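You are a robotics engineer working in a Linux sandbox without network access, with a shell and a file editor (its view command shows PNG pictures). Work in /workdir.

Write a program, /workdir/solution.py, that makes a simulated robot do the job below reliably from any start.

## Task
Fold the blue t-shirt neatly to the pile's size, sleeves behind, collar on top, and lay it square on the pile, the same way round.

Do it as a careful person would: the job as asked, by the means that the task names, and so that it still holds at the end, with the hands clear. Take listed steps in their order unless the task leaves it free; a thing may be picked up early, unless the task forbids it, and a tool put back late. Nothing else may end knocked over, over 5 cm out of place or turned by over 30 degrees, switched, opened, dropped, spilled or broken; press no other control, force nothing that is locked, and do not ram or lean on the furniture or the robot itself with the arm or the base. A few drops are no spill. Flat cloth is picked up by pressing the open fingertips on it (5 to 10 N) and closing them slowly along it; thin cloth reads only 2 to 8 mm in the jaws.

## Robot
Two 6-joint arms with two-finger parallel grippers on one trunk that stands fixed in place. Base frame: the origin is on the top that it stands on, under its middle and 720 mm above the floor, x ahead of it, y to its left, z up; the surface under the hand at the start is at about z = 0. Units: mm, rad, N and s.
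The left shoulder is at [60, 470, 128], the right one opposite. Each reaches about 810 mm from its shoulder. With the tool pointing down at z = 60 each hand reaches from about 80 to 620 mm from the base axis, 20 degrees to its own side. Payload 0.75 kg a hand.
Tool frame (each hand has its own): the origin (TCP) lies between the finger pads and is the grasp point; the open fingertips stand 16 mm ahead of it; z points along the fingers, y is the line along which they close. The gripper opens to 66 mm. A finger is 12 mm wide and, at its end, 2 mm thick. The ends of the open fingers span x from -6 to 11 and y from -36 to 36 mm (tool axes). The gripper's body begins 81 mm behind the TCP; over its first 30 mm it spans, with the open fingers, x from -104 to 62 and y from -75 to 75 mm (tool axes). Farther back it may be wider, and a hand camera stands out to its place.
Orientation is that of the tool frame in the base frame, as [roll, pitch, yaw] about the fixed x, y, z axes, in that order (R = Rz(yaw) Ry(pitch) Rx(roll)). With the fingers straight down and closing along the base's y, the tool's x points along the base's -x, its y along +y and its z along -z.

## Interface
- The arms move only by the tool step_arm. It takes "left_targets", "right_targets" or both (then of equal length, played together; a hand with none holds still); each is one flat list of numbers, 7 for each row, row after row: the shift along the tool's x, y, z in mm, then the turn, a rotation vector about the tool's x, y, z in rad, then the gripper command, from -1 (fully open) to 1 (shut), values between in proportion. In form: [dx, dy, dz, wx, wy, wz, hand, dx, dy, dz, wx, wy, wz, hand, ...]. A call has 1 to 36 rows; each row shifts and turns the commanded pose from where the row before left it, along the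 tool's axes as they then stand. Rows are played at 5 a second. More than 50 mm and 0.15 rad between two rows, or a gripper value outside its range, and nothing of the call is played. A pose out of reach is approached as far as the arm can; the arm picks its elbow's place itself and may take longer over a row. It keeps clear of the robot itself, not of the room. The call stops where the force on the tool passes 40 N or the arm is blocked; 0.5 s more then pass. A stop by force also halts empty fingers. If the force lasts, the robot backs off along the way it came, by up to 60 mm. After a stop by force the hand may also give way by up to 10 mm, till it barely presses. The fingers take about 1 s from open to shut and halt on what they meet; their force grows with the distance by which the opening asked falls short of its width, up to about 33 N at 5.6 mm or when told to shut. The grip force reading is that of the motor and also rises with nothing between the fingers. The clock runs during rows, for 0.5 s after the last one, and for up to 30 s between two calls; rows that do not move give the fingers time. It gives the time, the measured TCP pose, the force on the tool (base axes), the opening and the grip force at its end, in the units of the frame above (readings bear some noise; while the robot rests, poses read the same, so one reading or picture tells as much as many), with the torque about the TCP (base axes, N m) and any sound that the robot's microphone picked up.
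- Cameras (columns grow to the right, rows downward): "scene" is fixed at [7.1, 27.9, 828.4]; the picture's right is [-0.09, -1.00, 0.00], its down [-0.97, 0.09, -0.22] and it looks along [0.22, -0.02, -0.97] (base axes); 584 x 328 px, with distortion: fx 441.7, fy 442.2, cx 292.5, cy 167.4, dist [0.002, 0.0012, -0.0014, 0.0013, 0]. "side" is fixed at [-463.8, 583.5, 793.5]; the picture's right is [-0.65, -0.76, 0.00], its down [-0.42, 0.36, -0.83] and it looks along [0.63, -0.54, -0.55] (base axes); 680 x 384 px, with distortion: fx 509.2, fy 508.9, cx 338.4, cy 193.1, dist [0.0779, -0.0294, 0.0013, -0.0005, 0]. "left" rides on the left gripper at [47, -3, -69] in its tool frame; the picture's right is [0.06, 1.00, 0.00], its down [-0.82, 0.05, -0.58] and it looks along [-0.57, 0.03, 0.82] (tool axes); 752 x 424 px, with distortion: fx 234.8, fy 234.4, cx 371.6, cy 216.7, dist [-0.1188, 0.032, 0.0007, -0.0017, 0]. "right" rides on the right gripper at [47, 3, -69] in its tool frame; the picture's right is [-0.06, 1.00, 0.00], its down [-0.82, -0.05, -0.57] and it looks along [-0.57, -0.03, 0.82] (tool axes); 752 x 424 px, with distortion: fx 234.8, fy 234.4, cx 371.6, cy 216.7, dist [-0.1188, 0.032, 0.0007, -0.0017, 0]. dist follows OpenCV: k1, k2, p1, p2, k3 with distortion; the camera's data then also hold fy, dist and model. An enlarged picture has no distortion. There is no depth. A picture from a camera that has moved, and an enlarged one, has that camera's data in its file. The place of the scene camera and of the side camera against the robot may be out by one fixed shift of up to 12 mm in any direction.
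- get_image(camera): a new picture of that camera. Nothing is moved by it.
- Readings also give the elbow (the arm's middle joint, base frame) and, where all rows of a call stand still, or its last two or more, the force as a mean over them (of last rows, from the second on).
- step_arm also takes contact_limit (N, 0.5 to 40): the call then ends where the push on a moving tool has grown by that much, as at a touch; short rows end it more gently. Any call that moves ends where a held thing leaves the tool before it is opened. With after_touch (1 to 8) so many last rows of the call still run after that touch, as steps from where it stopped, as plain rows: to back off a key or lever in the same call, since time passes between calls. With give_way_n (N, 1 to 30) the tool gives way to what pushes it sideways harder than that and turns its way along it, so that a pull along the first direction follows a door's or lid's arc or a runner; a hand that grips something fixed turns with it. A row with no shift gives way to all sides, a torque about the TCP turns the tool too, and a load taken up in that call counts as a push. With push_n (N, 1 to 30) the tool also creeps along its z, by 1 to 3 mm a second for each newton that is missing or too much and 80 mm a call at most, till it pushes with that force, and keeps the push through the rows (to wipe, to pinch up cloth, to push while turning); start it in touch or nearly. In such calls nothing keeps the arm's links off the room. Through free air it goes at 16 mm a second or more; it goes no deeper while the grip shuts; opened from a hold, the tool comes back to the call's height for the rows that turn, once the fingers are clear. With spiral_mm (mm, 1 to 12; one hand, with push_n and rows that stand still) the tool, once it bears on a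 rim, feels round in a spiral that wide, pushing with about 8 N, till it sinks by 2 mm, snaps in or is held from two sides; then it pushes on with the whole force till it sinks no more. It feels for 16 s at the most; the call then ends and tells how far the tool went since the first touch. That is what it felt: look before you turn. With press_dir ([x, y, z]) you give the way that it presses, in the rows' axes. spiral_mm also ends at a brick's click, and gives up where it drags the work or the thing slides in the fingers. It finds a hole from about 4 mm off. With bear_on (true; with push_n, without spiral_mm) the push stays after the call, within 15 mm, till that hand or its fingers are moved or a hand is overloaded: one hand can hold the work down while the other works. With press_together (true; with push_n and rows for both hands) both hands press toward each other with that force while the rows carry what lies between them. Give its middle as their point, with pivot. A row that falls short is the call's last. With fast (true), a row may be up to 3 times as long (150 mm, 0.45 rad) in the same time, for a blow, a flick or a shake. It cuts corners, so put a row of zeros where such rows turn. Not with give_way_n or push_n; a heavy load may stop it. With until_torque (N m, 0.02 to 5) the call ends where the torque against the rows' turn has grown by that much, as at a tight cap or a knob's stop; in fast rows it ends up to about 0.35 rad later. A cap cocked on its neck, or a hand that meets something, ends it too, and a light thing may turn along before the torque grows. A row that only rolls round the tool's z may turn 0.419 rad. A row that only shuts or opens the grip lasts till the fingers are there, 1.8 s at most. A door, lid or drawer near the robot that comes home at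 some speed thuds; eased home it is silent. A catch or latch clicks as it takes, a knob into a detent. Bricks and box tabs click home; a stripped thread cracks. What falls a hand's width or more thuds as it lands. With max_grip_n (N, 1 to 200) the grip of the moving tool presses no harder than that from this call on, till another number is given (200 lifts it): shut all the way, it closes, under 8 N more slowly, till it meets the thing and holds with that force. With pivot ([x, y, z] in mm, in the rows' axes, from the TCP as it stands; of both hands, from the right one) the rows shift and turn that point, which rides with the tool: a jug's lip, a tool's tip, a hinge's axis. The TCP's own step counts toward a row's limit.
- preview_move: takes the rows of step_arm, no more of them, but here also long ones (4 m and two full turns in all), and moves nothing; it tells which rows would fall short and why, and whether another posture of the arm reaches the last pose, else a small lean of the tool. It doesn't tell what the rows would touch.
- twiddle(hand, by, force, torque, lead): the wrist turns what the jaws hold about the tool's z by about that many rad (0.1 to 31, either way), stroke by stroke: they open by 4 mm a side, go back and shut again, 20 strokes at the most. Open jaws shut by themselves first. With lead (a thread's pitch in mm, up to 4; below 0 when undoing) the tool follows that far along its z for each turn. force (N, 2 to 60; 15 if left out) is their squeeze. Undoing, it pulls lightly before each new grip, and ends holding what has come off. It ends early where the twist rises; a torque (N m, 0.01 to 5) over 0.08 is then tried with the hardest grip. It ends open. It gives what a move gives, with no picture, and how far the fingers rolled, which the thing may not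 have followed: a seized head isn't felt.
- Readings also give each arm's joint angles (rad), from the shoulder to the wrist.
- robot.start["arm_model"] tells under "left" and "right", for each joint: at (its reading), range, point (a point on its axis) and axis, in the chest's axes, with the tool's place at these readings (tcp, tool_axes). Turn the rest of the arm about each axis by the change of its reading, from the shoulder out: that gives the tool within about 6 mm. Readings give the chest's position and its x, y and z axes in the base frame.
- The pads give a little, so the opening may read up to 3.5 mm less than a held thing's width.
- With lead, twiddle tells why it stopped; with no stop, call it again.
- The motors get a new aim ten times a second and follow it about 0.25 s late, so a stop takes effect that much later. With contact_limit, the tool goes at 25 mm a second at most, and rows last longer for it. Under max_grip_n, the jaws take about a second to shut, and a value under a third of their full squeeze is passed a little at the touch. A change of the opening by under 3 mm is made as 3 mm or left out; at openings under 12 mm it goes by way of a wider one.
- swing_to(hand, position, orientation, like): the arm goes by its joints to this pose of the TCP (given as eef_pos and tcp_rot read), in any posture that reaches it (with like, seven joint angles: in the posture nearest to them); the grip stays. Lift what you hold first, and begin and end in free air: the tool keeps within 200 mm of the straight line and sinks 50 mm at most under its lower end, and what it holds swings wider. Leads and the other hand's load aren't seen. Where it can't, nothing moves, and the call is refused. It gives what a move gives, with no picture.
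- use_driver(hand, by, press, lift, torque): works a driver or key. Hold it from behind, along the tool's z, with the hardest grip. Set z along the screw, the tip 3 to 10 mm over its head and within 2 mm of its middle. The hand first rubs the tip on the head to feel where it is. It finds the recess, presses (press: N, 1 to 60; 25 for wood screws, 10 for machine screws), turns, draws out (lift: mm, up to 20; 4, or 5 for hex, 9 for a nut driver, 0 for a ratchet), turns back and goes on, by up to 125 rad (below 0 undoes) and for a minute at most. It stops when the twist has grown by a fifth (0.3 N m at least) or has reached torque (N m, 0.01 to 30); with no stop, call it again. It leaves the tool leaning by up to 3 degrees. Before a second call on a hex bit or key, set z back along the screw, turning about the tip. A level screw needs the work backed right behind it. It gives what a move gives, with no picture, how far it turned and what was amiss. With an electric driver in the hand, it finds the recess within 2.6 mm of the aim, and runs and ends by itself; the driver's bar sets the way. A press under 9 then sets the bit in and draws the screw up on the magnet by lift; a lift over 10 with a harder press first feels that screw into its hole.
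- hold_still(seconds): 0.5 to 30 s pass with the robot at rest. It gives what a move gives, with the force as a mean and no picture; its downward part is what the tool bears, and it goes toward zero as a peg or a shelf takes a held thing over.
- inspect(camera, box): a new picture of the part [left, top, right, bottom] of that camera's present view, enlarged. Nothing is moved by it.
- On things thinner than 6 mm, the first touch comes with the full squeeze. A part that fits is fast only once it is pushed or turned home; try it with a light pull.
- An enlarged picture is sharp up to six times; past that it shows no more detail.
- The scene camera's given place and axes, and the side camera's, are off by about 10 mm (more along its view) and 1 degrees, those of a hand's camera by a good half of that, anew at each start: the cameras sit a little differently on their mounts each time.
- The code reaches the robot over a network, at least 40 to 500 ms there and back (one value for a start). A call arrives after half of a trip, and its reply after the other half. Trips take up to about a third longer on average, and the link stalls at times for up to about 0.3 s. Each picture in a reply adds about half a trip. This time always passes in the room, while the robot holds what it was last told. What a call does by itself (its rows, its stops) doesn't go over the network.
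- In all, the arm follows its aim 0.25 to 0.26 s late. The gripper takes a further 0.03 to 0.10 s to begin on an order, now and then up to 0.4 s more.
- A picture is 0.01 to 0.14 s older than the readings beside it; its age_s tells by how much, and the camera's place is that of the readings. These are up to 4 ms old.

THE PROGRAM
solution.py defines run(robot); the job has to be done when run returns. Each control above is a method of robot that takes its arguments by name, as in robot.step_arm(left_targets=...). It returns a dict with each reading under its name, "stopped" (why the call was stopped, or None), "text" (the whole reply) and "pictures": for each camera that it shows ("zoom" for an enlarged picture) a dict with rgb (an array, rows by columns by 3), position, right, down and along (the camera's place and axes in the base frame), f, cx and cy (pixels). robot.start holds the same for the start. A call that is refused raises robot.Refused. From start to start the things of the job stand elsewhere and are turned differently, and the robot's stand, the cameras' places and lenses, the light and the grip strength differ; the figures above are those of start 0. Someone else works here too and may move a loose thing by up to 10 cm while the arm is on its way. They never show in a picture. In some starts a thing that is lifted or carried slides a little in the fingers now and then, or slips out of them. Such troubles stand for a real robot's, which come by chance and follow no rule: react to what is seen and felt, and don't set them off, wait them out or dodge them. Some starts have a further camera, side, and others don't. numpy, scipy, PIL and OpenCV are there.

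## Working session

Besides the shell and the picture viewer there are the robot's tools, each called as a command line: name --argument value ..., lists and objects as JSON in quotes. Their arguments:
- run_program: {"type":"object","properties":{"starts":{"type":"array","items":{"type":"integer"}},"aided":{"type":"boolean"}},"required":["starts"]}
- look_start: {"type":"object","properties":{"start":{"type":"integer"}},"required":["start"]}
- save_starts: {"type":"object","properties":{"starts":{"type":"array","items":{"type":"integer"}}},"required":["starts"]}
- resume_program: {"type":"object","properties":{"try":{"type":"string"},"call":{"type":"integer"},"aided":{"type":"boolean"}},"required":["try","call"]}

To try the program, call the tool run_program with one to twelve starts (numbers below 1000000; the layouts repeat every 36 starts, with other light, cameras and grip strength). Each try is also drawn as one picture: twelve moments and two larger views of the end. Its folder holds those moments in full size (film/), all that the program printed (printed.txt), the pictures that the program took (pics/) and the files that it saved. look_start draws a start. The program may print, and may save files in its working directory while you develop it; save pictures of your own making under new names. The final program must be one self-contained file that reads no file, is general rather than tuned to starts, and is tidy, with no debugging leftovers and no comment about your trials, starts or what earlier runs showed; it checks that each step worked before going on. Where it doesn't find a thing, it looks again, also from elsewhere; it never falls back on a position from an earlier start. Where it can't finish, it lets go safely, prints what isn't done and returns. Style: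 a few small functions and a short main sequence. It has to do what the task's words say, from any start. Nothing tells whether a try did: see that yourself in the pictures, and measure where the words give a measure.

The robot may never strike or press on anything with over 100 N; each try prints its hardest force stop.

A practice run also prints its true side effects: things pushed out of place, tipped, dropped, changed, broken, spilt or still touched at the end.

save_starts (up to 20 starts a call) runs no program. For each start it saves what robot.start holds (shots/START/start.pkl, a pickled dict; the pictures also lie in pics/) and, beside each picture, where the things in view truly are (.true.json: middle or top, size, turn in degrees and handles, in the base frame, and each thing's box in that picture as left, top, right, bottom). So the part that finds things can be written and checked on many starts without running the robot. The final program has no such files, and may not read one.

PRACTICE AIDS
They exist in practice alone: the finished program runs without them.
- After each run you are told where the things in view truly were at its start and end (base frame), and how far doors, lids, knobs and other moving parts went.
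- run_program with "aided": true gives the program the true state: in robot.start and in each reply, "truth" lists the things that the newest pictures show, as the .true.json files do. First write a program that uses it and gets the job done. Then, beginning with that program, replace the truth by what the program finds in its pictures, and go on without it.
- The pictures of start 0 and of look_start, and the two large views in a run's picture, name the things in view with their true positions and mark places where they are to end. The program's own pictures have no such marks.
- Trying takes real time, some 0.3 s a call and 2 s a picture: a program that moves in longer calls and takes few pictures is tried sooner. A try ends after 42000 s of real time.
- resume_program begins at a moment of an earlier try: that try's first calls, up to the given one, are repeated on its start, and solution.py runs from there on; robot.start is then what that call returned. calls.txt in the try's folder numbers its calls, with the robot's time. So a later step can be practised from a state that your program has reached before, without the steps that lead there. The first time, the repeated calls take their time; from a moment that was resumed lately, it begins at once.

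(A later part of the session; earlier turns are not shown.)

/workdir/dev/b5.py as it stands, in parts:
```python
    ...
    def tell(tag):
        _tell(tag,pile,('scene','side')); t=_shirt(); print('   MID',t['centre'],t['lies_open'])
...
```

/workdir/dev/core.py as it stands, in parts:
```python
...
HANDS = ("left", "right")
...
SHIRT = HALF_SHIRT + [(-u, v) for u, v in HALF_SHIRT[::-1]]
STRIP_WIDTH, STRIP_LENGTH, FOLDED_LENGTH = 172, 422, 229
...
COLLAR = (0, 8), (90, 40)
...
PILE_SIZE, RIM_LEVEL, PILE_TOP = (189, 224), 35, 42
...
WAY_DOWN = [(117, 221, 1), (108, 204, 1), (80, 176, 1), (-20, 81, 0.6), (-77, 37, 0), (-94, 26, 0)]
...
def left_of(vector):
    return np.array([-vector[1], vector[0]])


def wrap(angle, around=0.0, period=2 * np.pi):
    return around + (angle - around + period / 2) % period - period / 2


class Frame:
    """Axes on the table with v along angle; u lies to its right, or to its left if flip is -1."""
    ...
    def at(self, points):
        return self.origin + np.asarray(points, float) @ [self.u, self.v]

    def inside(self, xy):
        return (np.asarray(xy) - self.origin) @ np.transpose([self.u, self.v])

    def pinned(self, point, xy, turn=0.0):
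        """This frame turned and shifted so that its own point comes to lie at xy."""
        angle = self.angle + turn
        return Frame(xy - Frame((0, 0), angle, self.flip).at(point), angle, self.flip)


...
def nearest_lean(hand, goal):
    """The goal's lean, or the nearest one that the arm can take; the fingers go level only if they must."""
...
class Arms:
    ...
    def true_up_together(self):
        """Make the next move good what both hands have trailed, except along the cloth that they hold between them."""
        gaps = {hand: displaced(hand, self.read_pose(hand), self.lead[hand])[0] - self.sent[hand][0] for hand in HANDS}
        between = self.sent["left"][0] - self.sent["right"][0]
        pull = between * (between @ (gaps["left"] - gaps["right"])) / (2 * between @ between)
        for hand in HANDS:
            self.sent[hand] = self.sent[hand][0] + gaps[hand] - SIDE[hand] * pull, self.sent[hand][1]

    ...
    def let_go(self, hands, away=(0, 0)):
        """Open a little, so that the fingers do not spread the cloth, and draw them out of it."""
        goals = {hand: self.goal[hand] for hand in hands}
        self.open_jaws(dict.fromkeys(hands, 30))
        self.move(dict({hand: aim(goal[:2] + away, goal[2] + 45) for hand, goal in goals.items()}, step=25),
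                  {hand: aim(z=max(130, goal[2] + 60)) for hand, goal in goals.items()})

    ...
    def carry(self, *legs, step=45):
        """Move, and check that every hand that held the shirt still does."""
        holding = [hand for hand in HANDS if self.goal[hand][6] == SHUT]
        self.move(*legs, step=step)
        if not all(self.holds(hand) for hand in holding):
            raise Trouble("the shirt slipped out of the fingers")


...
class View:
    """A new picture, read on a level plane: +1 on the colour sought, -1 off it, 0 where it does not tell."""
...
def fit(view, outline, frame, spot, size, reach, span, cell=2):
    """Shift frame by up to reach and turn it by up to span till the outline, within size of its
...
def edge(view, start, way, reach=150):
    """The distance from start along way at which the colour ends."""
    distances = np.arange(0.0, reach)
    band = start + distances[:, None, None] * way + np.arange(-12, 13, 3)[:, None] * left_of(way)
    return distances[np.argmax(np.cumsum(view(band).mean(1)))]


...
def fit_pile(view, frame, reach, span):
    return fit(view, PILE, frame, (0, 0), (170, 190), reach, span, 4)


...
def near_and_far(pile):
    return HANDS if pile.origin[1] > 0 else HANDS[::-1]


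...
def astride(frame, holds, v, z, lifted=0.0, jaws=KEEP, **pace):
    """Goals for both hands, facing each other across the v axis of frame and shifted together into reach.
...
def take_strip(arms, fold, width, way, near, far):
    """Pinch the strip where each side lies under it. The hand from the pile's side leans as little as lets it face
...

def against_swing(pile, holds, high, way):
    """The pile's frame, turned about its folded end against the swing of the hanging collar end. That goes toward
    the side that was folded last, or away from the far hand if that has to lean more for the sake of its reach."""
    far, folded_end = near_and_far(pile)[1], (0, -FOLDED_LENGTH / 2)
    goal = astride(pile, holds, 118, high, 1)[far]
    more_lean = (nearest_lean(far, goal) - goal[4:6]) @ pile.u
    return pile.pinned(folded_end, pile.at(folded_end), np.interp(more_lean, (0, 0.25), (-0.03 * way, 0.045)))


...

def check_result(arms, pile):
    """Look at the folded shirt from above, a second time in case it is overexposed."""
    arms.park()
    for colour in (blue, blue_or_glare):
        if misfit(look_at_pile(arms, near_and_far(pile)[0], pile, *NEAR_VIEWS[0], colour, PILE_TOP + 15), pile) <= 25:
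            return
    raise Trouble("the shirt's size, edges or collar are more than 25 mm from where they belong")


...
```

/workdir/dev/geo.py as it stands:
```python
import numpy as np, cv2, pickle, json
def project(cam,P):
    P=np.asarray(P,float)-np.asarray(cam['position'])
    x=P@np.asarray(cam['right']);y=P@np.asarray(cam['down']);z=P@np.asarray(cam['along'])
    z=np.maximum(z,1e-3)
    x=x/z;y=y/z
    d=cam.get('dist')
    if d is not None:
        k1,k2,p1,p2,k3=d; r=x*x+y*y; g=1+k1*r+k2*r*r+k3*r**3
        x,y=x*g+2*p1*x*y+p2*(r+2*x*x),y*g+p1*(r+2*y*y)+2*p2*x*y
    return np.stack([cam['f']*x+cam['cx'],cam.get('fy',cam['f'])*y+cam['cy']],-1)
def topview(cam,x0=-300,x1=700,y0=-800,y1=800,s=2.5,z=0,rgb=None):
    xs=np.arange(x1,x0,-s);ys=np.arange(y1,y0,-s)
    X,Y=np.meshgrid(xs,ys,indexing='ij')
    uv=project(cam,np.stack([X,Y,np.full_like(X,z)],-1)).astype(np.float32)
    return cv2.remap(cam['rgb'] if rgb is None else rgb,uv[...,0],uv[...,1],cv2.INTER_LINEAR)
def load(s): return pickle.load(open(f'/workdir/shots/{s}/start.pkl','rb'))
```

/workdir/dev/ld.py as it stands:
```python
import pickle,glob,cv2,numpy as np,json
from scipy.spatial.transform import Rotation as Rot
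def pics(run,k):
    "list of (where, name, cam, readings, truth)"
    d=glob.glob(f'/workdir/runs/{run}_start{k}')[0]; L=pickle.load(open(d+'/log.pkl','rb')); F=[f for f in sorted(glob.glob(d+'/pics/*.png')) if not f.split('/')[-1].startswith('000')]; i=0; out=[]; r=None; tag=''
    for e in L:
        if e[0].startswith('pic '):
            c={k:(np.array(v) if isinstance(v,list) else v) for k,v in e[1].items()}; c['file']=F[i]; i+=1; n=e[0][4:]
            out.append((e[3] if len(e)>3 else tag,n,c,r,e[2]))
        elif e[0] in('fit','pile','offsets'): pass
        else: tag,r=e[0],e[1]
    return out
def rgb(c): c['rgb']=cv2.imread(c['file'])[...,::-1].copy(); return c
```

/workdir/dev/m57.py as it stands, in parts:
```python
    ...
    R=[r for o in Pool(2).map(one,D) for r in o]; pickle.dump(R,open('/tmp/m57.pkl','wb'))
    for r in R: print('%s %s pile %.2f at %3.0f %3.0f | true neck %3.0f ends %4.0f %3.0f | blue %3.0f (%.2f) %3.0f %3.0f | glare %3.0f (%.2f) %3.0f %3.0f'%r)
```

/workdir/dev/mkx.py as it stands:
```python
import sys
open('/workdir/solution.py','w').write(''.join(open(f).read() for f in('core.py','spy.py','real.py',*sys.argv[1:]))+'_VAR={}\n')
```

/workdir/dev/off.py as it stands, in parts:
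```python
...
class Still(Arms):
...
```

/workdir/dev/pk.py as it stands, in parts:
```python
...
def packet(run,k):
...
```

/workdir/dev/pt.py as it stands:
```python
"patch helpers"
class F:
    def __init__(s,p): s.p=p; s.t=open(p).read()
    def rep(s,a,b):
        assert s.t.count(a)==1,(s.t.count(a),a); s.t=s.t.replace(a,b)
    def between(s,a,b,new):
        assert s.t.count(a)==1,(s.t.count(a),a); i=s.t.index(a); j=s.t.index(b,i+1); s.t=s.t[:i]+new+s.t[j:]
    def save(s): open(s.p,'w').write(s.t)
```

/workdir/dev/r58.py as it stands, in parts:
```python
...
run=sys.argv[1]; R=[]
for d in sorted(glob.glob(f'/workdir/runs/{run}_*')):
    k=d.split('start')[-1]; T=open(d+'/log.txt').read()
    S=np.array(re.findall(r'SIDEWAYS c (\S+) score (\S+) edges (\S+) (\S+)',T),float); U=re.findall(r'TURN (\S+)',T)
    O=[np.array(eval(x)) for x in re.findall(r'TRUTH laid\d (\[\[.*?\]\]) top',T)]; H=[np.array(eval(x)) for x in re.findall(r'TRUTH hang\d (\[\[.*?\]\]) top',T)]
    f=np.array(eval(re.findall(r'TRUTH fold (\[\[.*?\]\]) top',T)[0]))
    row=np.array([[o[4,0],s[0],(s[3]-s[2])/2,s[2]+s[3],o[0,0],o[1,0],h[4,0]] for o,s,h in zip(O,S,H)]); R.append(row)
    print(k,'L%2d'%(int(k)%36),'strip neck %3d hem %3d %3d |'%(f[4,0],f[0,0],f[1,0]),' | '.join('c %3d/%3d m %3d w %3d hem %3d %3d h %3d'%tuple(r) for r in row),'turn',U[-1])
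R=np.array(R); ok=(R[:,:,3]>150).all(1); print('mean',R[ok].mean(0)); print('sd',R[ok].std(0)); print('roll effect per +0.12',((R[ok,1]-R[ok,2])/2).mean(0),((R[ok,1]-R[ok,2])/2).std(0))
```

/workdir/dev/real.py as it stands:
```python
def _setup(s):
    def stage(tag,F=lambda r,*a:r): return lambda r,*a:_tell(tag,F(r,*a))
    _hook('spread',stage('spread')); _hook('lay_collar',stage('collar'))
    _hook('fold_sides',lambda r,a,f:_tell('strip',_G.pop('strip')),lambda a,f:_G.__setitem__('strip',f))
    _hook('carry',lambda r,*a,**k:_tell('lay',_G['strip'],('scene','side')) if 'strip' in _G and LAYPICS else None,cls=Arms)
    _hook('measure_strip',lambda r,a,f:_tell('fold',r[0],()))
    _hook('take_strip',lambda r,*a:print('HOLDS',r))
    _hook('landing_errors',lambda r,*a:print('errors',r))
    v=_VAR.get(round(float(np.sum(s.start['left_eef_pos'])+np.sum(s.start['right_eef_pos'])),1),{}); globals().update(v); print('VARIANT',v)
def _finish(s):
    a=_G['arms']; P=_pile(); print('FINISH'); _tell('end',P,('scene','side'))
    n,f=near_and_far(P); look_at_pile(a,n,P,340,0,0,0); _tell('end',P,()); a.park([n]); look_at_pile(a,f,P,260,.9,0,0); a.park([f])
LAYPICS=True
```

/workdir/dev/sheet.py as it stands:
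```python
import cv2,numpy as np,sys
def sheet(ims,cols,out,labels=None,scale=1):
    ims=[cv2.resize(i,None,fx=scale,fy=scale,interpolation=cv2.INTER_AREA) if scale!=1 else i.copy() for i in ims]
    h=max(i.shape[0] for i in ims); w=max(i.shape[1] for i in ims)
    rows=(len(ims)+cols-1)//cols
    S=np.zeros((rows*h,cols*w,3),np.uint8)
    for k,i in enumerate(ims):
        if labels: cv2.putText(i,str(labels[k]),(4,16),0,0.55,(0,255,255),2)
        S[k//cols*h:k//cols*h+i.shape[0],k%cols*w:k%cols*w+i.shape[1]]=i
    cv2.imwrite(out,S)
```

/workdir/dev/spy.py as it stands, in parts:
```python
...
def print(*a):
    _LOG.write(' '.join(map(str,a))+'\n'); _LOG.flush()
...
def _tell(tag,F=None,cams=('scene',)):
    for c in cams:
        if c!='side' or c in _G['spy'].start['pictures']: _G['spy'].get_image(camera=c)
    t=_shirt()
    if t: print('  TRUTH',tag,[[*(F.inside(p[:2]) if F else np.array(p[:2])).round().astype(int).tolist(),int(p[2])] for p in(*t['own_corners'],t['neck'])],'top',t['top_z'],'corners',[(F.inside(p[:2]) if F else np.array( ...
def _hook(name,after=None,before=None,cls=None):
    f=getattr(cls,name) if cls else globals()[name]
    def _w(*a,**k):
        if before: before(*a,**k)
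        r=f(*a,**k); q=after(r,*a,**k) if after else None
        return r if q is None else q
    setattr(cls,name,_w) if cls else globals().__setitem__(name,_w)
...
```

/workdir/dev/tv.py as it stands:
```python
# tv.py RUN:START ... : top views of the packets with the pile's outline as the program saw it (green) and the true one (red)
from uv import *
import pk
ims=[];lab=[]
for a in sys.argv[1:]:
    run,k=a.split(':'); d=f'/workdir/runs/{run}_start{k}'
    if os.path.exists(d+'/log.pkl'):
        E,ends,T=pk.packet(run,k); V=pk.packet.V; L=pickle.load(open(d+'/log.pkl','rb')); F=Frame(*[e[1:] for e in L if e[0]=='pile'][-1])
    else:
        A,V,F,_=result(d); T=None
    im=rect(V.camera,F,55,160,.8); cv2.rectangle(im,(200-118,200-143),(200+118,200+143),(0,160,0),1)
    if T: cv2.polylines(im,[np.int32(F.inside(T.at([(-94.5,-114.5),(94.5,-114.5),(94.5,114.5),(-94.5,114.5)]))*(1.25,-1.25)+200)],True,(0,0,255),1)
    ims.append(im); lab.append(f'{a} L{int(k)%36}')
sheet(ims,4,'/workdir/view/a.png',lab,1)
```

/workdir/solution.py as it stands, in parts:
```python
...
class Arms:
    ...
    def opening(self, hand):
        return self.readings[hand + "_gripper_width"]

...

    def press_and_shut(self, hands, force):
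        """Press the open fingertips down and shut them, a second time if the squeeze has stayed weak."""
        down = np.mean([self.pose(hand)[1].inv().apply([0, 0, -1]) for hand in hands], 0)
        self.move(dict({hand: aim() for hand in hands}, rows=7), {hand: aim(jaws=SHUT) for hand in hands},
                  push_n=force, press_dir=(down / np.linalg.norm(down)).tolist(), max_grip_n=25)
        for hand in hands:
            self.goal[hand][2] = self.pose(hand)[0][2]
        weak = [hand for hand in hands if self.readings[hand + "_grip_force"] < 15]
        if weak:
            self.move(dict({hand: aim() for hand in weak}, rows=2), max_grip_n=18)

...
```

```bash
cd /workdir/dev; python3 - <<'E'
from pt import F
f=F('core.py')
f.between('def against_swing','def check_result','''def turned(pile, angle):
    """The pile's frame turned about its folded end."""
    folded_end = (0, -FOLDED_LENGTH / 2)
    return pile.pinned(folded_end, pile.at(folded_end), angle)


def against_swing(pile, holds, high, way):
    """The pile's frame, turned against the swing of the hanging collar end. That goes toward the side that was
    folded last, or away from the far hand if that has to lean more for the sake of its reach."""
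    far = near_and_far(pile)[1]
    goal = astride(pile, holds, 118, high, 1)[far]
    more_lean = (nearest_lean(far, goal) - goal[4:6]) @ pile.u
    return turned(pile, np.interp(more_lean, (0, 0.25), (-0.03 * way, 0.045)))


def lift_strip(arms, holds, fold, pile, high):
    """Lift the strip across its middle, so that it hangs doubled, and bring it over the pile's collar."""
    first, last, turn = fold.at((0, 110 if pile.v[0] > 0 else 0)), pile.at((0, 118)), wrap(pile.angle - fold.angle)
    arms.carry(astride(fold, holds, 10, 82, step=25),
               *[astride(Frame(first + (last - first) * share, fold.angle + turn * share), holds, 0, high, share)
                 for share in np.linspace(0, 1, 5)], step=30)


def lay_down(arms, holds, pile, path):
    for v, z, lifted in path:
        arms.true_up_together()
        arms.carry(astride(pile, holds, v, PILE_TOP + z, lifted, rows=3), step=25)


def find_collar(view, pile):
    """How far the shirt's collar lies beside the pile's middle, and the share of its outline that agrees."""
    collar, score = fit(view, SHIRT, Frame(pile.at((0, 116)), pile.angle + np.pi), COLLAR[0], (75, 30), 50, 0.15)
    return pile.inside(collar.origin)[0], score


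def off_middle(arms, pile):
    """How far the shirt's collar and shoulders lie beside the pile's middle; 0 if the scene camera cannot tell."""
    view = View(arms, "scene", blue_or_glare, PILE_TOP + 8)
    collar, score = find_collar(view, pile)
    left, right = (edge(view, pile.at((0, 62)), side * pile.u) for side in (-1, 1))
    return (collar + right - left) / 3 if score > 0.7 and abs(left + right - PILE_SIZE[0]) < 40 else 0


def lay_on_pile(arms, fold, width, pile, way):
    """Lay the doubled strip down from the collar on. If it lies askew, raise the folded end again and turn it."""
    in_scene, score = fit_pile(View(arms, "scene", pale, RIM_LEVEL), pile, 40, 0.05)
    holds, high = take_strip(arms, fold, width, way, *near_and_far(pile)), PILE_TOP + FOLDED_LENGTH + 14
    pile = against_swing(pile, holds, high, way)
    lift_strip(arms, holds, fold, pile, high)
    lay_down(arms, holds, pile, WAY_DOWN)
    askew = off_middle(arms, in_scene) if score > 0.45 else 0
    if abs(askew) > 7:
        lay_down(arms, holds, turned(pile, np.clip(askew / 155, -0.13, 0.13)), [WAY_DOWN[-2], *WAY_DOWN[-3:]])
    arms.let_go(HANDS, away=-pile.v * 15)


def misfit(view, pile):
    """By how much the folded shirt's edges and size differ from the pile's, or its collar from its middle, at most."""
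    gaps = []
    for way, size in zip((pile.u, pile.v), PILE_SIZE):
        starts = pile.origin + np.outer((-55, 0, 55), left_of(way))
        gaps.append([max(edge(view, start, side * way) for start in starts) - size / 2 for side in (-1, 1)])
    collar = find_collar(view, pile)[0] - (gaps[0][1] - gaps[0][0]) / 2
    return np.abs([*np.ravel(gaps), *np.sum(gaps, 1), collar]).max()


''')
f.save()
E
cp core.py core_v22.py
cat > x59.py <<'E'

# injected first error, so that the correction is always exercised
def _askew(r,pile,*a):
    _G['true']=pile; t=.075*(1 if int(abs(_G['spy'].start['left_eef_pos'][0])*10)%2 else -1); print('  INJECT',t); return turned(r,t)
_hook('against_swing',_askew)
def _laid(r,arms,*a):
    _G['n']=_G.get('n',-1)+1; _tell('laid%d'%_G['n'],_G['true'],('scene',))
_hook('lay_down',_laid)
_hook('off_middle',lambda r,*a:print('  ASKEW',r) or (12 if _G['spy'].dry else None))
LAYPICS=False
E
python3 mkx.py x59.py; for k in 1 11; do python3 fake.py $k 2>/dev/null | tail -3; grep -c CRASH /tmp/log.txt; grep -c laid /tmp/log.txt; grep "ASKEW\|INJECT" /tmp/log.txt; tail -2 /tmp/log.txt; done
```

```text
0
2
  INJECT -0.075
  ASKEW 0
WARN spread/basel:-42 lay_on_pile.lift_strip/windowl:-12
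total wall 4
0
2
  INJECT -0.075
  ASKEW 0
WARN lay_on_pile.take_strip/hands:-10 lay_on_pile.lay_down/basel:-29
total wall 4
```

```bash
cd /workdir/dev; python3 - <<'E'
from pt import F
f=F('core.py'); f.rep('[WAY_DOWN[-2], *WAY_DOWN[-3:]]','WAY_DOWN[-3:]'); f.save()
E
cp core.py core_v22.py; python3 mkx.py x59.py; python3 fake.py 11 2>/dev/null | tail -3; grep -c CRASH /tmp/log.txt; grep -c laid /tmp/log.txt
```

```text
0
2
```

run_program --starts '[516,517,518,519,520,521,522,523,524,525,526,527]' --aided true

```text
start 516: the program ran to its end; ended at 207 s after 140 calls; force stops 0; side effects: none; picture: runs/059_start516/film.png
truly, at the start (base frame, mm): blue t-shirt middle [253.0, 76.0, 25.0], its own corners (two of the hem, then the upper outer ends) [[213.0, 73.0, 2.0], [270.0, 45.0, 39.0], [318.0, -13.0, 18.0], [164.0, 151.0, 1.0]], the middle of its top edge [385.0, 76.0, 5.0], 23% lying open; folded t-shirt middle [144.0, -208.0, 31.0], turned -112.0 degrees; folded t-shirt middle [153.0, -204.0, 10.0], turned -115.0 degrees
truly, at the end (base frame, mm): blue t-shirt middle [127.0, -194.0, 57.0], its own corners (two of the hem, then the upper outer ends) [[202.0, -187.0, 51.0], [170.0, -265.0, 63.0], [183.0, -211.0, 72.0], [172.0, -224.0, 46.0]], the middle of its top edge [241.0, -238.0, 46.0], 29% lying open; folded t-shirt middle [144.0, -208.0, 31.0], turned -112.0 degrees; folded t-shirt middle [153.0, -204.0, 10.0], turned -115.0 degrees

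start 517: the program ran to its end; ended at 199 s after 141 calls; force stops 0; side effects: none; picture: runs/059_start517/film.png
truly, at the start (base frame, mm): blue t-shirt middle [146.0, 108.0, 25.0], its own corners (two of the hem, then the upper outer ends) [[107.0, 117.0, 2.0], [154.0, 74.0, 39.0], [183.0, 5.0, 18.0], [80.0, 205.0, 1.0]], the middle of its top edge [272.0, 72.0, 5.0], 23% lying open; folded t-shirt middle [201.0, -182.0, 31.0], turned -57.0 degrees; folded t-shirt middle [206.0, -177.0, 10.0], turned -60.0 degrees
truly, at the end (base frame, mm): blue t-shirt middle [184.0, -187.0, 56.0], its own corners (two of the hem, then the upper outer ends) [[220.0, -120.0, 48.0], [239.0, -172.0, 46.0], [230.0, -134.0, 61.0], [245.0, -161.0, 47.0]], the middle of its top edge [286.0, -122.0, 43.0], 29% lying open; folded t-shirt middle [201.0, -182.0, 31.0], turned -57.0 degrees; folded t-shirt middle [206.0, -177.0, 10.0], turned -60.0 degrees

start 518: the program ran to its end; ended at 278 s after 138 calls; force stops 0; side effects: none; picture: runs/059_start518/film.png
truly, at the start (base frame, mm): blue t-shirt middle [200.0, 67.0, 25.0], its own corners (two of the hem, then the upper outer ends) [[171.0, 96.0, 2.0], [188.0, 34.0, 38.0], [176.0, -40.0, 18.0], [196.0, 184.0, 1.0]], the middle of its top edge [287.0, -31.0, 5.0], 22% lying open; folded t-shirt middle [169.0, -223.0, 31.0], turned -71.0 degrees; folded t-shirt middle [178.0, -213.0, 10.0], turned -73.0 degrees
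truly, at the end (base frame, mm): blue t-shirt middle [156.0, -222.0, 59.0], its own corners (two of the hem, then the upper outer ends) [[194.0, -177.0, 54.0], [215.0, -239.0, 48.0], [227.0, -188.0, 56.0], [192.0, -196.0, 53.0]], the middle of its top edge [270.0, -175.0, 43.0], 30% lying open; folded t-shirt middle [169.0, -223.0, 31.0], turned -71.0 degrees; folded t-shirt middle [178.0, -213.0, 10.0], turned -73.0 degrees

start 519: the program ran to its end; ended at 202 s after 136 calls; force stops 0; side effects: none; picture: runs/059_start519/film.png
truly, at the start (base frame, mm): blue t-shirt middle [254.0, 67.0, 25.0], its own corners (two of the hem, then the upper outer ends) [[213.0, 66.0, 2.0], [269.0, 36.0, 39.0], [315.0, -24.0, 18.0], [167.0, 145.0, 1.0]], the middle of its top edge [385.0, 62.0, 5.0], 22% lying open; folded t-shirt middle [186.0, -252.0, 31.0], turned -91.0 degrees; folded t-shirt middle [196.0, -251.0, 10.0], turned -94.0 degrees
truly, at the end (base frame, mm): blue t-shirt middle [173.0, -247.0, 57.0], its own corners (two of the hem, then the upper outer ends) [[241.0, -211.0, 52.0], [221.0, -280.0, 51.0], [230.0, -196.0, 66.0], [233.0, -279.0, 47.0]], the middle of its top edge [297.0, -251.0, 43.0], 29% lying open; folded t-shirt middle [186.0, -252.0, 31.0], turned -91.0 degrees; folded t-shirt middle [196.0, -251.0, 10.0], turned -94.0 degrees

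start 520: the program ran to its end; ended at 214 s after 140 calls; force stops 0; side effects: none; picture: runs/059_start520/film.png
truly, at the start (base frame, mm): blue t-shirt middle [158.0, 108.0, 25.0], its own corners (two of the hem, then the upper outer ends) [[118.0, 107.0, 2.0], [174.0, 77.0, 39.0], [218.0, 16.0, 18.0], [73.0, 187.0, 1.0]], the middle of its top edge [289.0, 101.0, 5.0], 22% lying open; folded t-shirt middle [221.0, -233.0, 31.0], turned -109.0 degrees; folded t-shirt middle [230.0, -231.0, 10.0], turned -111.0 degrees
truly, at the end (base frame, mm): blue t-shirt middle [207.0, -230.0, 55.0], its own corners (two of the hem, then the upper outer ends) [[293.0, -207.0, 46.0], [238.0, -312.0, 48.0], [276.0, -250.0, 56.0], [253.0, -282.0, 45.0]], the middle of its top edge [317.0, -288.0, 43.0], 30% lying open; folded t-shirt middle [221.0, -233.0, 31.0], turned -109.0 degrees; folded t-shirt middle [230.0, -231.0, 10.0], turned -111.0 degrees

start 521: the program ran to its end; ended at 232 s after 143 calls; force stops 0; side effects: none; picture: runs/059_start521/film.png
truly, at the start (base frame, mm): blue t-shirt middle [286.0, 87.0, 25.0], its own corners (two of the hem, then the upper outer ends) [[247.0, 97.0, 2.0], [293.0, 53.0, 39.0], [322.0, -16.0, 18.0], [221.0, 185.0, 1.0]], the middle of its top edge [412.0, 50.0, 5.0], 23% lying open; folded t-shirt middle [220.0, -252.0, 31.0], turned -56.0 degrees; folded t-shirt middle [225.0, -247.0, 10.0], turned -59.0 degrees
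truly, at the end (base frame, mm): blue t-shirt middle [207.0, -258.0, 56.0], its own corners (two of the hem, then the upper outer ends) [[254.0, -199.0, 49.0], [280.0, -250.0, 53.0], [250.0, -204.0, 64.0], [250.0, -235.0, 44.0]], the middle of its top edge [306.0, -189.0, 43.0], 30% lying open; folded t-shirt middle [219.0, -254.0, 31.0], turned -56.0 degrees; folded t-shirt middle [225.0, -247.0, 10.0], turned -59.0 degrees

start 522: the program ran to its end; ended at 227 s after 139 calls; force stops 0; side effects: none; picture: runs/059_start522/film.png
truly, at the start (base frame, mm): blue t-shirt middle [160.0, -99.0, 25.0], its own corners (two of the hem, then the upper outer ends) [[193.0, -123.0, 2.0], [167.0, -65.0, 39.0], [168.0, 10.0, 18.0], [181.0, -214.0, 1.0]], the middle of its top edge [60.0, -15.0, 5.0], 23% lying open; folded t-shirt middle [213.0, 203.0, 31.0], turned 118.0 degrees; folded t-shirt middle [207.0, 199.0, 10.0], turned 115.0 degrees
truly, at the end (base frame, mm): blue t-shirt middle [216.0, 210.0, 55.0], its own corners (two of the hem, then the upper outer ends) [[174.0, 159.0, 50.0], [142.0, 234.0, 52.0], [155.0, 205.0, 43.0], [140.0, 208.0, 54.0]], the middle of its top edge [104.0, 154.0, 34.0], 31% lying open; folded t-shirt middle [213.0, 203.0, 31.0], turned 118.0 degrees; folded t-shirt middle [207.0, 199.0, 10.0], turned 115.0 degrees

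start 523: the program ran to its end; ended at 230 s after 140 calls; force stops 0; side effects: none; picture: runs/059_start523/film.png
truly, at the start (base frame, mm): blue t-shirt middle [223.0, 117.0, 25.0], its own corners (two of the hem, then the upper outer ends) [[183.0, 114.0, 2.0], [240.0, 86.0, 39.0], [287.0, 28.0, 18.0], [134.0, 192.0, 1.0]], the middle of its top edge [355.0, 116.0, 5.0], 23% lying open; folded t-shirt middle [188.0, -237.0, 31.0], turned -117.0 degrees; folded t-shirt middle [197.0, -233.0, 10.0], turned -120.0 degrees
truly, at the end (base frame, mm): blue t-shirt middle [177.0, -222.0, 57.0], its own corners (two of the hem, then the upper outer ends) [[252.0, -216.0, 47.0], [204.0, -293.0, 51.0], [229.0, -251.0, 49.0], [232.0, -226.0, 43.0]], the middle of its top edge [291.0, -280.0, 44.0], 31% lying open; folded t-shirt middle [188.0, -237.0, 31.0], turned -117.0 degrees; folded t-shirt middle [197.0, -233.0, 10.0], turned -120.0 degrees

start 524: the program ran to its end; ended at 250 s after 135 calls; force stops 0; side effects: none; picture: runs/059_start524/film.png
truly, at the start (base frame, mm): blue t-shirt middle [230.0, -15.0, 25.0], its own corners (two of the hem, then the upper outer ends) [[266.0, -33.0, 2.0], [231.0, 20.0, 39.0], [221.0, 94.0, 18.0], [269.0, -125.0, 1.0]], the middle of its top edge [117.0, 52.0, 5.0], 23% lying open; folded t-shirt middle [230.0, 285.0, 31.0], turned 103.0 degrees; folded t-shirt middle [220.0, 273.0, 10.0], turned 101.0 degrees
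truly, at the end (base frame, mm): blue t-shirt middle [246.0, 299.0, 59.0], its own corners (two of the hem, then the upper outer ends) [[190.0, 259.0, 53.0], [201.0, 304.0, 63.0], [207.0, 290.0, 44.0], [178.0, 349.0, 66.0]], the middle of its top edge [122.0, 281.0, 44.0], 28% lying open; folded t-shirt middle [230.0, 285.0, 31.0], turned 103.0 degrees; folded t-shirt middle [220.0, 273.0, 10.0], turned 101.0 degrees

start 525: the program ran to its end; ended at 208 s after 140 calls; force stops 0; side effects: none; picture: runs/059_start525/film.png
truly, at the start (base frame, mm): blue t-shirt middle [230.0, 61.0, 25.0], its own corners (two of the hem, then the upper outer ends) [[199.0, 87.0, 2.0], [221.0, 27.0, 39.0], [215.0, -48.0, 18.0], [217.0, 177.0, 1.0]], the middle of its top edge [325.0, -30.0, 5.0], 23% lying open; folded t-shirt middle [244.0, -244.0, 31.0], turned -115.0 degrees; folded t-shirt middle [253.0, -239.0, 10.0], turned -118.0 degrees
truly, at the end (base frame, mm): blue t-shirt middle [232.0, -228.0, 57.0], its own corners (two of the hem, then the upper outer ends) [[303.0, -212.0, 48.0], [266.0, -304.0, 56.0], [301.0, -213.0, 60.0], [268.0, -245.0, 43.0]], the middle of its top edge [348.0, -276.0, 43.0], 29% lying open; folded t-shirt middle [244.0, -244.0, 31.0], turned -115.0 degrees; folded t-shirt middle [253.0, -239.0, 10.0], turned -118.0 degrees

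start 526: the program ran to its end; ended at 221 s after 140 calls; force stops 0; side effects: none; picture: runs/059_start526/film.png
truly, at the start (base frame, mm): blue t-shirt middle [285.0, 8.0, 25.0], its own corners (two of the hem, then the upper outer ends) [[245.0, 18.0, 2.0], [291.0, -27.0, 39.0], [317.0, -97.0, 18.0], [223.0, 107.0, 1.0]], the middle of its top edge [409.0, -34.0, 5.0], 23% lying open; folded t-shirt middle [179.0, -224.0, 31.0], turned -77.0 degrees; folded t-shirt middle [190.0, -212.0, 10.0], turned -80.0 degrees
truly, at the end (base frame, mm): blue t-shirt middle [163.0, -224.0, 57.0], its own corners (two of the hem, then the upper outer ends) [[223.0, -165.0, 45.0], [219.0, -250.0, 52.0], [227.0, -193.0, 63.0], [222.0, -216.0, 43.0]], the middle of its top edge [276.0, -188.0, 43.0], 28% lying open; folded t-shirt middle [179.0, -224.0, 31.0], turned -77.0 degrees; folded t-shirt middle [190.0, -212.0, 10.0], turned -80.0 degrees

start 527: the program ran to its end; ended at 213 s after 139 calls; force stops 0; side effects: none; picture: runs/059_start527/film.png
truly, at the start (base frame, mm): blue t-shirt middle [205.0, 48.0, 25.0], its own corners (two of the hem, then the upper outer ends) [[167.0, 62.0, 2.0], [208.0, 14.0, 39.0], [229.0, -59.0, 18.0], [152.0, 152.0, 1.0]], the middle of its top edge [326.0, -3.0, 5.0], 22% lying open; folded t-shirt middle [71.0, -211.0, 31.0], turned -106.0 degrees
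truly, at the end (base frame, mm): blue t-shirt middle [58.0, -211.0, 53.0], its own corners (two of the hem, then the upper outer ends) [[141.0, -185.0, 49.0], [76.0, -346.0, 13.0], [127.0, -223.0, 48.0], [101.0, -234.0, 50.0]], the middle of its top edge [180.0, -246.0, 43.0], 33% lying open; folded t-shirt middle [71.0, -210.0, 31.0], turned -106.0 degrees; folded t-shirt middle [81.0, -210.0, 10.0], turned -109.0 degrees
```

```bash
cd /workdir/dev; cp core_v21.py ../solution.py; cat > r59.py <<'E'
from off import *
import re,pk
run=sys.argv[1]
for d in sorted(glob.glob(f'/workdir/runs/{run}_*')):
    k=d.split('start')[-1]; T=open(d+'/log.txt').read(); L=pickle.load(open(d+'/log.pkl','rb')); P=pics(run,k); S=Still()
    F=Frame(*[e[1:] for e in L if e[0]=='pile'][-1]); B=[p for p in P if p[1]=='scene' and 'lay_on_pile' in p[0]]
    seen,sc=fit_pile(S.view(B[0],pale,RIM_LEVEL),F,40,.05); out=[]
    O=[np.array(eval(x)) for x in re.findall(r'TRUTH laid\d (\[\[.*?\]\]) top',T)]
    for p,o in zip([p for p in B if '_laid' in p[0]],O):
        V=S.view(p,blue_or_glare,50); c,s=find_collar(V,seen); l,r=(edge(V,seen.at((0,62)),q*seen.u) for q in(-1,1))
        out.append('c %3d/%3d m %3d w %3d hem %3d %3d'%(o[4,0],c,(r-l)/2,r+l,o[0,0],o[1,0]))
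    f=np.array(eval(re.findall(r'TRUTH fold (\[\[.*?\]\]) top',T)[0])); E,ends,_=pk.packet(run,k)
    g=[e[1] for e in L if e[0].endswith('press_and_shut') and 'take_strip' in e[0]]; hs=near_and_far(F)
    print(k,'L%2d'%(int(k)%36),'pile %.2f'%sc,'inj',re.findall(r'INJECT (\S+)',T),'askew',[round(float(x)) for x in re.findall(r'ASKEW (\S+)',T)],' -> '.join(out),'| strip hem %d %d'%(f[0,0],f[1,0]),'grip N/F',[g[-1][h+'_gripper_width'] for h in hs],'| final',E.sum(1).astype(int),E.max(0).astype(int),np.int32(ends),re.findall('Not done.*',T))
E
python3 r59.py 059; python3 tv.py $(for k in 516 517 518 519 520 521 522 523 524 525 526 527; do echo 059:$k; done)
```

```text
516 L12 pile 0.49 inj ['0.075'] askew [-15] c -22/-14 m -16 w 182 hem -46  32 -> c -14/ -5 m -12 w 186 hem -46  39 | strip hem -27 66 grip N/F [6.4, 5.8] | final [183 183 193 187 179 176] [101  96] [122  96] []
517 L13 pile 0.76 inj ['0.075'] askew [-13] c  -9/-12 m -13 w 193 hem -41  13 -> c  -2/ -8 m -11 w 194 hem -40  14 | strip hem -20 45 grip N/F [6.4, 8.5] | final [185 185 184 192 192 188] [110  87] [124  98] []
518 L14 pile 0.66 inj ['0.075'] askew [-2] c -12/-12 m   3 w 197 hem -37  29 | strip hem -22 47 grip N/F [6.7, 6.7] | final [178 182 186 193 193 188] [99 96] [119 106] []
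519 L15 pile 0.68 inj ['0.075'] askew [-5] c  -7/ -8 m  -4 w 192 hem -43  27 | strip hem -9 80 grip N/F [6.6, 6.4] | final [171 171 177 189 192 188] [102  90] [115 108] []
520 L16 pile 0.72 inj ['-0.075'] askew [19] c  25/ 37 m  10 w 205 hem -44  69 -> c  18/ 28 m  10 w 204 hem -50  67 | strip hem -23 48 grip N/F [6.3, 6.3] | final [165 192 211 207 193 177] [ 98 113] [124 103] []
521 L17 pile 0.65 inj ['0.075'] askew [-16] c -15/-18 m -15 w 202 hem -30  23 -> c  -6/-12 m  -9 w 207 hem -26  29 | strip hem -20 51 grip N/F [7.0, 6.2] | final [180 182 188 190 195 193] [101  94] [111 104] []
522 L18 pile 0.64 inj ['-0.075'] askew [3] c  15/  2 m   3 w 182 hem -19  62 | strip hem -67 18 grip N/F [7.4, 5.9] | final [186 189 194 197 187 188] [ 96 104] [107 115] []
523 L19 pile 0.67 inj ['0.075'] askew [-11] c -14/-16 m -13 w 190 hem -50  36 -> c  -9/  0 m  -9 w 193 hem -49  40 | strip hem -37 45 grip N/F [6.5, 6.8] | final [192 195 199 195 191 185] [105  99] [128  96] []
524 L20 pile 0.01 inj ['-0.075'] askew [] c  22/-49 m   0 w   0 hem -13  28 | strip hem -35 42 grip N/F [5.8, 5.4] | final [179 179 174 178 175 161] [ 90 102] [134  94] []
525 L21 pile 0.69 inj ['0.075'] askew [-11] c -16/-19 m  -7 w 170 hem -48  48 -> c  -8/ -7 m  -3 w 172 hem -47  51 | strip hem -20 58 grip N/F [6.5, 7.2] | final [178 186 184 182 175 170] [105  83] [110 110] []
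526 L22 pile 0.66 inj ['0.075'] askew [-14] c -25/-19 m -11 w 189 hem -53  27 -> c -19/-13 m  -9 w 192 hem -53  29 | strip hem -16 38 grip N/F [6.7, 6.0] | final [172 179 188 190 188 184] [97 93] [112 102] []
527 L23 pile 0.66 inj ['-0.075'] askew [5] c   7/  3 m   5 w 190 hem -41 130 | strip hem -22 69 grip N/F [6.5, 6.8] | final [194 199 200 209 195 184] [ 98 111] [116 113] []
```

View /workdir/view/a.png

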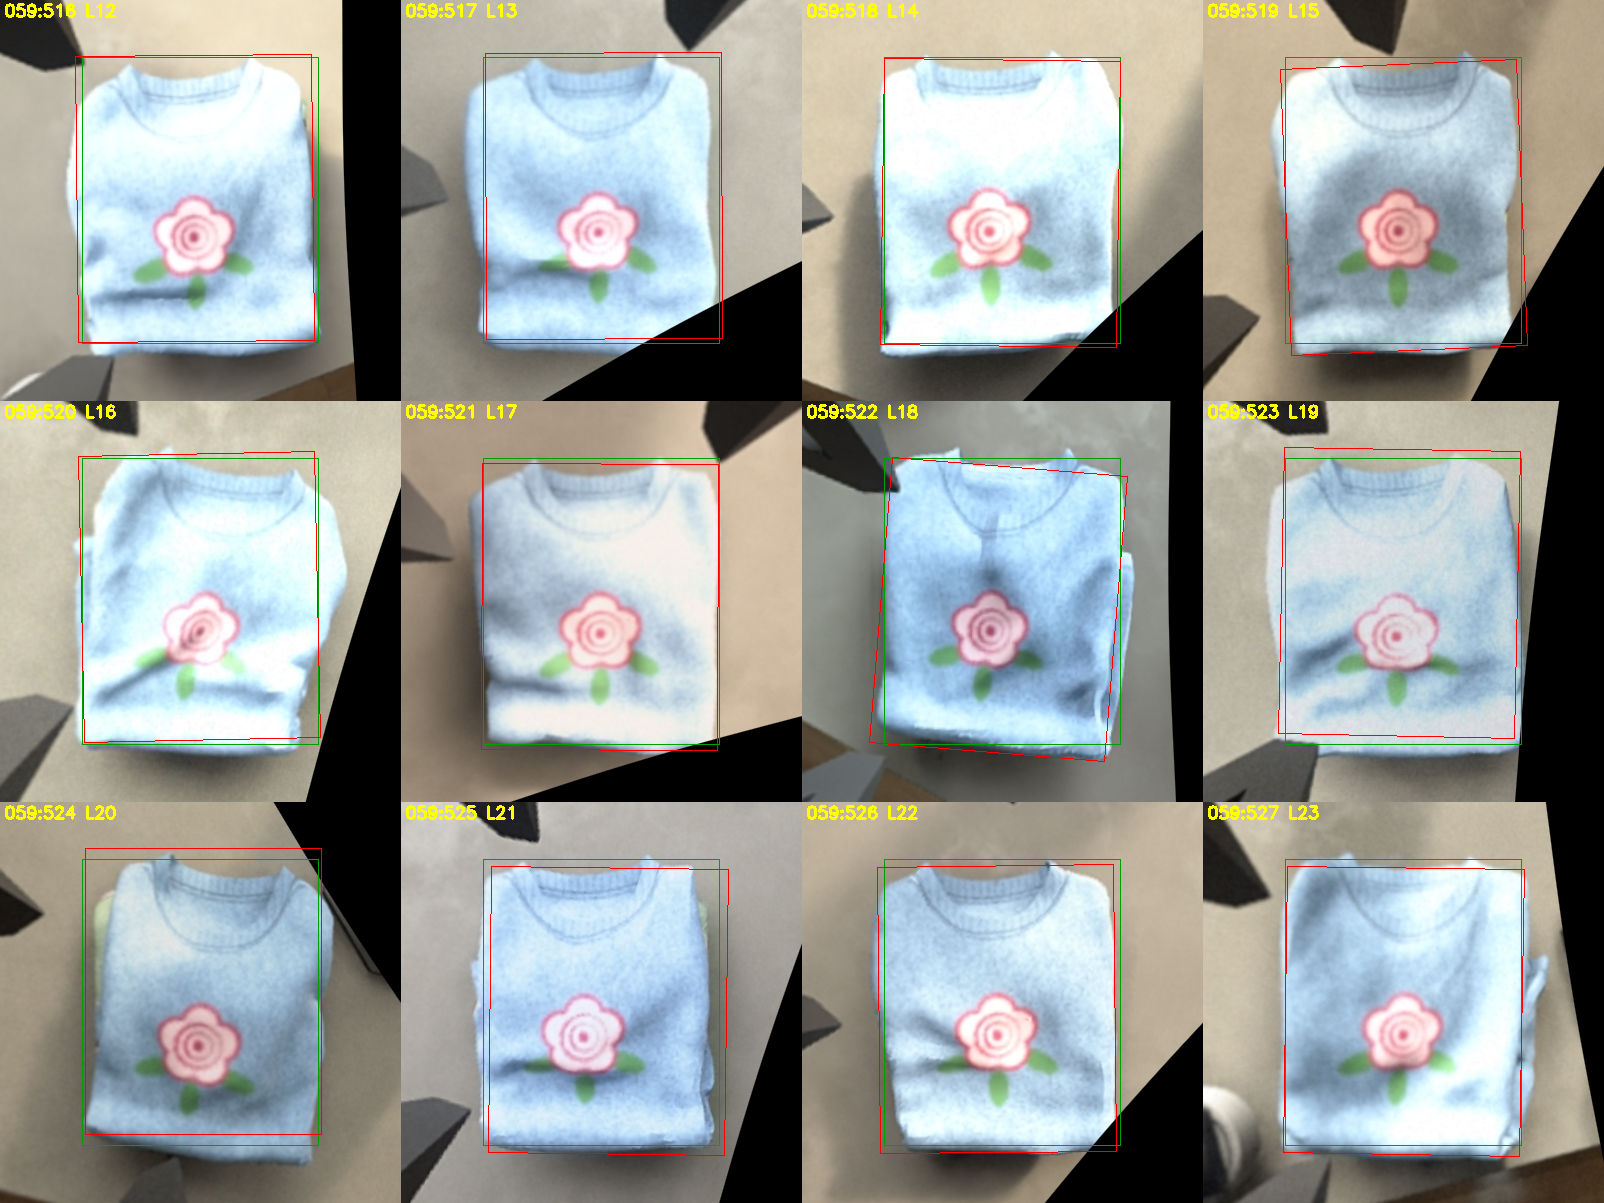

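```bash
cd /workdir/dev; cat > hm.py <<'E'
from off import *
import re
R=[]
for run in '035 036 039 040 041 042 045 047 052 057 058 059'.split():
  for d in sorted(glob.glob(f'/workdir/runs/{run}_*')):
    k=d.split('start')[-1]; T=open(d+'/log.txt').read(); L=pickle.load(open(d+'/log.pkl','rb'))
    def tr(tag):
        m=re.findall(r'TRUTH %s (\[\[.*?\]\]) top ([\d.]+) corners (.*)'%tag,T); return (np.array(eval(m[0][0])),np.array(eval(m[0][2]))) if m else None
    f,e=tr('fold'),tr('laid0') or tr('end')
    if not(f and e): continue
    F=Frame(*[x[1:] for x in L if x[0]=='pile'][-1]); hs=near_and_far(F); A=F.v[0]>0
    g=[x[1] for x in L if x[0].endswith('press_and_shut') and 'take_strip' in x[0]]; hp=[x[1] for x in L if x[0].endswith('press_and_shut') and 'take_strip' not in x[0]]
    s=1 if A else -1; i,j=(1,0) if A else (0,1); hem=f[1][np.argsort(f[1][:,1])[:2],0]*s
    R.append(dict(run=run,k=k,L=int(k)%36,A=A,held0=s*f[0][i,0],heldv=f[0][i,1],heldz=f[0][i,2],free0=-s*f[0][j,0],edgeH=hem.max(),edgeF=-hem.min(),held1=s*e[0][i,0],free1=-s*e[0][j,0],gH=g[-1][hs[int(not A)]+'_gripper_width'],gF=g[-1][hs[int(A)]+'_gripper_width'],hemgrip=hp[-2]['left_gripper_width']))
pickle.dump(R,open('/tmp/hm.pkl','wb')); K=list(R[0]); print(len(R)); print(' '.join(k.rjust(6) for k in K))
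for r in sorted(R,key=lambda r:-max(r['held1'],r['free1']))[:26]: print(' '.join(('%6.1f'%r[k] if k[0] in 'g' or k=='hemgrip' else '%6d'%float(r[k])) for k in K))
for A in(1,0):
    X=np.array([[float(r[k]) for k in K[4:]] for r in R if r['A']==A]); print('A' if A else 'B',len(X),K[4:]); print(np.percentile(X,[10,50,90],axis=0)); print('corr with held1',np.corrcoef(X.T)[6].round(2).tolist())
E
python3 hm.py
```

```text
144
   run      k      L      A  held0  heldv  heldz  free0  edgeH  edgeF  held1  free1     gH     gF hemgrip
    59    527     23      1     69   -194      2     22     98     72    130     41    6.5    6.8    4.4
    40    315     27      0     49   -185      2     30    102     89    129     18    4.3    6.2    3.4
    45    365      5      0     59   -205      3     11    105     77    125     73    5.5    5.5    4.0
    41    329      5      0     86   -173      1     34     99     92    106     62    5.8    6.1    3.5
    47    413     17      1     63   -192      2     18    100     86     97     22    6.8    7.2    4.8
    36    243     27      0     67   -187      3      6    109     64     92     29    4.7    6.1    3.2
    45    378     18      0     59   -196     13     10    100     79     85     51    4.8    5.5    3.9
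    36    238     22      1     67   -192      2     18     97     72     84     40    6.4    7.5    4.1
    35    185      5      0     38   -178      2     33    103     81     82     38    5.9    6.1    3.2
    47    401      5      0     49   -199      2     10    105     70     79     55    6.0    5.8    3.4
    58    275     23      1     79   -186      2     39    100     65     77     68    6.7    7.4    4.1
    35    173     29      0     68   -167     11     31     89     95     75     20    5.4    5.8    3.5
    52    437      5      0     46   -198      2     16    104     75     75     53    6.5    6.1    3.8
    41    331      7      1     65   -194      2     22     93     74     74     34    6.7    7.0    4.4
    57    500     32      0     49   -191      2     49     83     98     67     71    6.5    5.3    4.7
    58    413     17      1     80   -181      1     20     97     89     71     42    6.3    7.1    4.0
    35    147      3      1     92   -177      2     20     98     87     70     37    6.6    7.0    3.9
    57    509      5      0     59   -196      2     19     94     79     70     48    6.0    7.0    3.6
    39    257      5      0     44   -189      2     31     96     78     38     69    5.8    6.6    3.6
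    52    473      5      0     49   -199      2     21    104     71     69     43    5.3    5.9    3.6
    59    520     16      1     48   -192      6     23    100     92     69     44    6.3    6.3    4.1
    52    435      3      1     54   -190      2     15     98     85     68     44    5.6    5.6    3.8
    40    306     18      0     57   -177      2     21    101     60     67     46    5.8    5.8    3.5
    40    318     30      0     58   -184      2     49     88     92     67     32    5.4    5.1    4.1
    41    335     11      0     57   -183      2     20     94     81     67     45    6.5    6.5    3.7
    40    294      6      1     48   -197      3     28     89     76     38     66    5.8    5.8    3.8
A 50 ['held0', 'heldv', 'heldz', 'free0', 'edgeH', 'edgeF', 'held1', 'free1', 'gH', 'gF', 'hemgrip']
[[  44.  -197.     1.    13.9   91.    72.    22.7   22.9    5.9    5.8    3.7]
 [  55.  -192.     2.    20.    97.5   84.    40.5   41.     6.5    6.7    4. ]
 [  75.4 -181.     3.    28.1  103.    91.    71.3   55.     7.     7.2    4.7]]
corr with held1 [0.49, 0.17, 0.01, -0.04, 0.01, -0.07, 1.0, -0.06, -0.1, 0.12, 0.08]
B 94 ['held0', 'heldv', 'heldz', 'free0', 'edgeH', 'edgeF', 'held1', 'free1', 'gH', 'gF', 'hemgrip']
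[[  25.  -199.     2.    10.    81.6   65.6   22.6   18.     5.3    5.5    3.1]
 [  43.  -191.     2.    30.    98.5   79.5   43.    33.5    6.     6.1    3.5]
 [  62.4 -178.3    3.    49.   105.    96.    69.7   54.4    6.6    6.9    4.2]]
corr with held1 [0.5, 0.03, 0.19, -0.28, 0.38, -0.17, 1.0, 0.29, -0.27, -0.18, 0.09]
```

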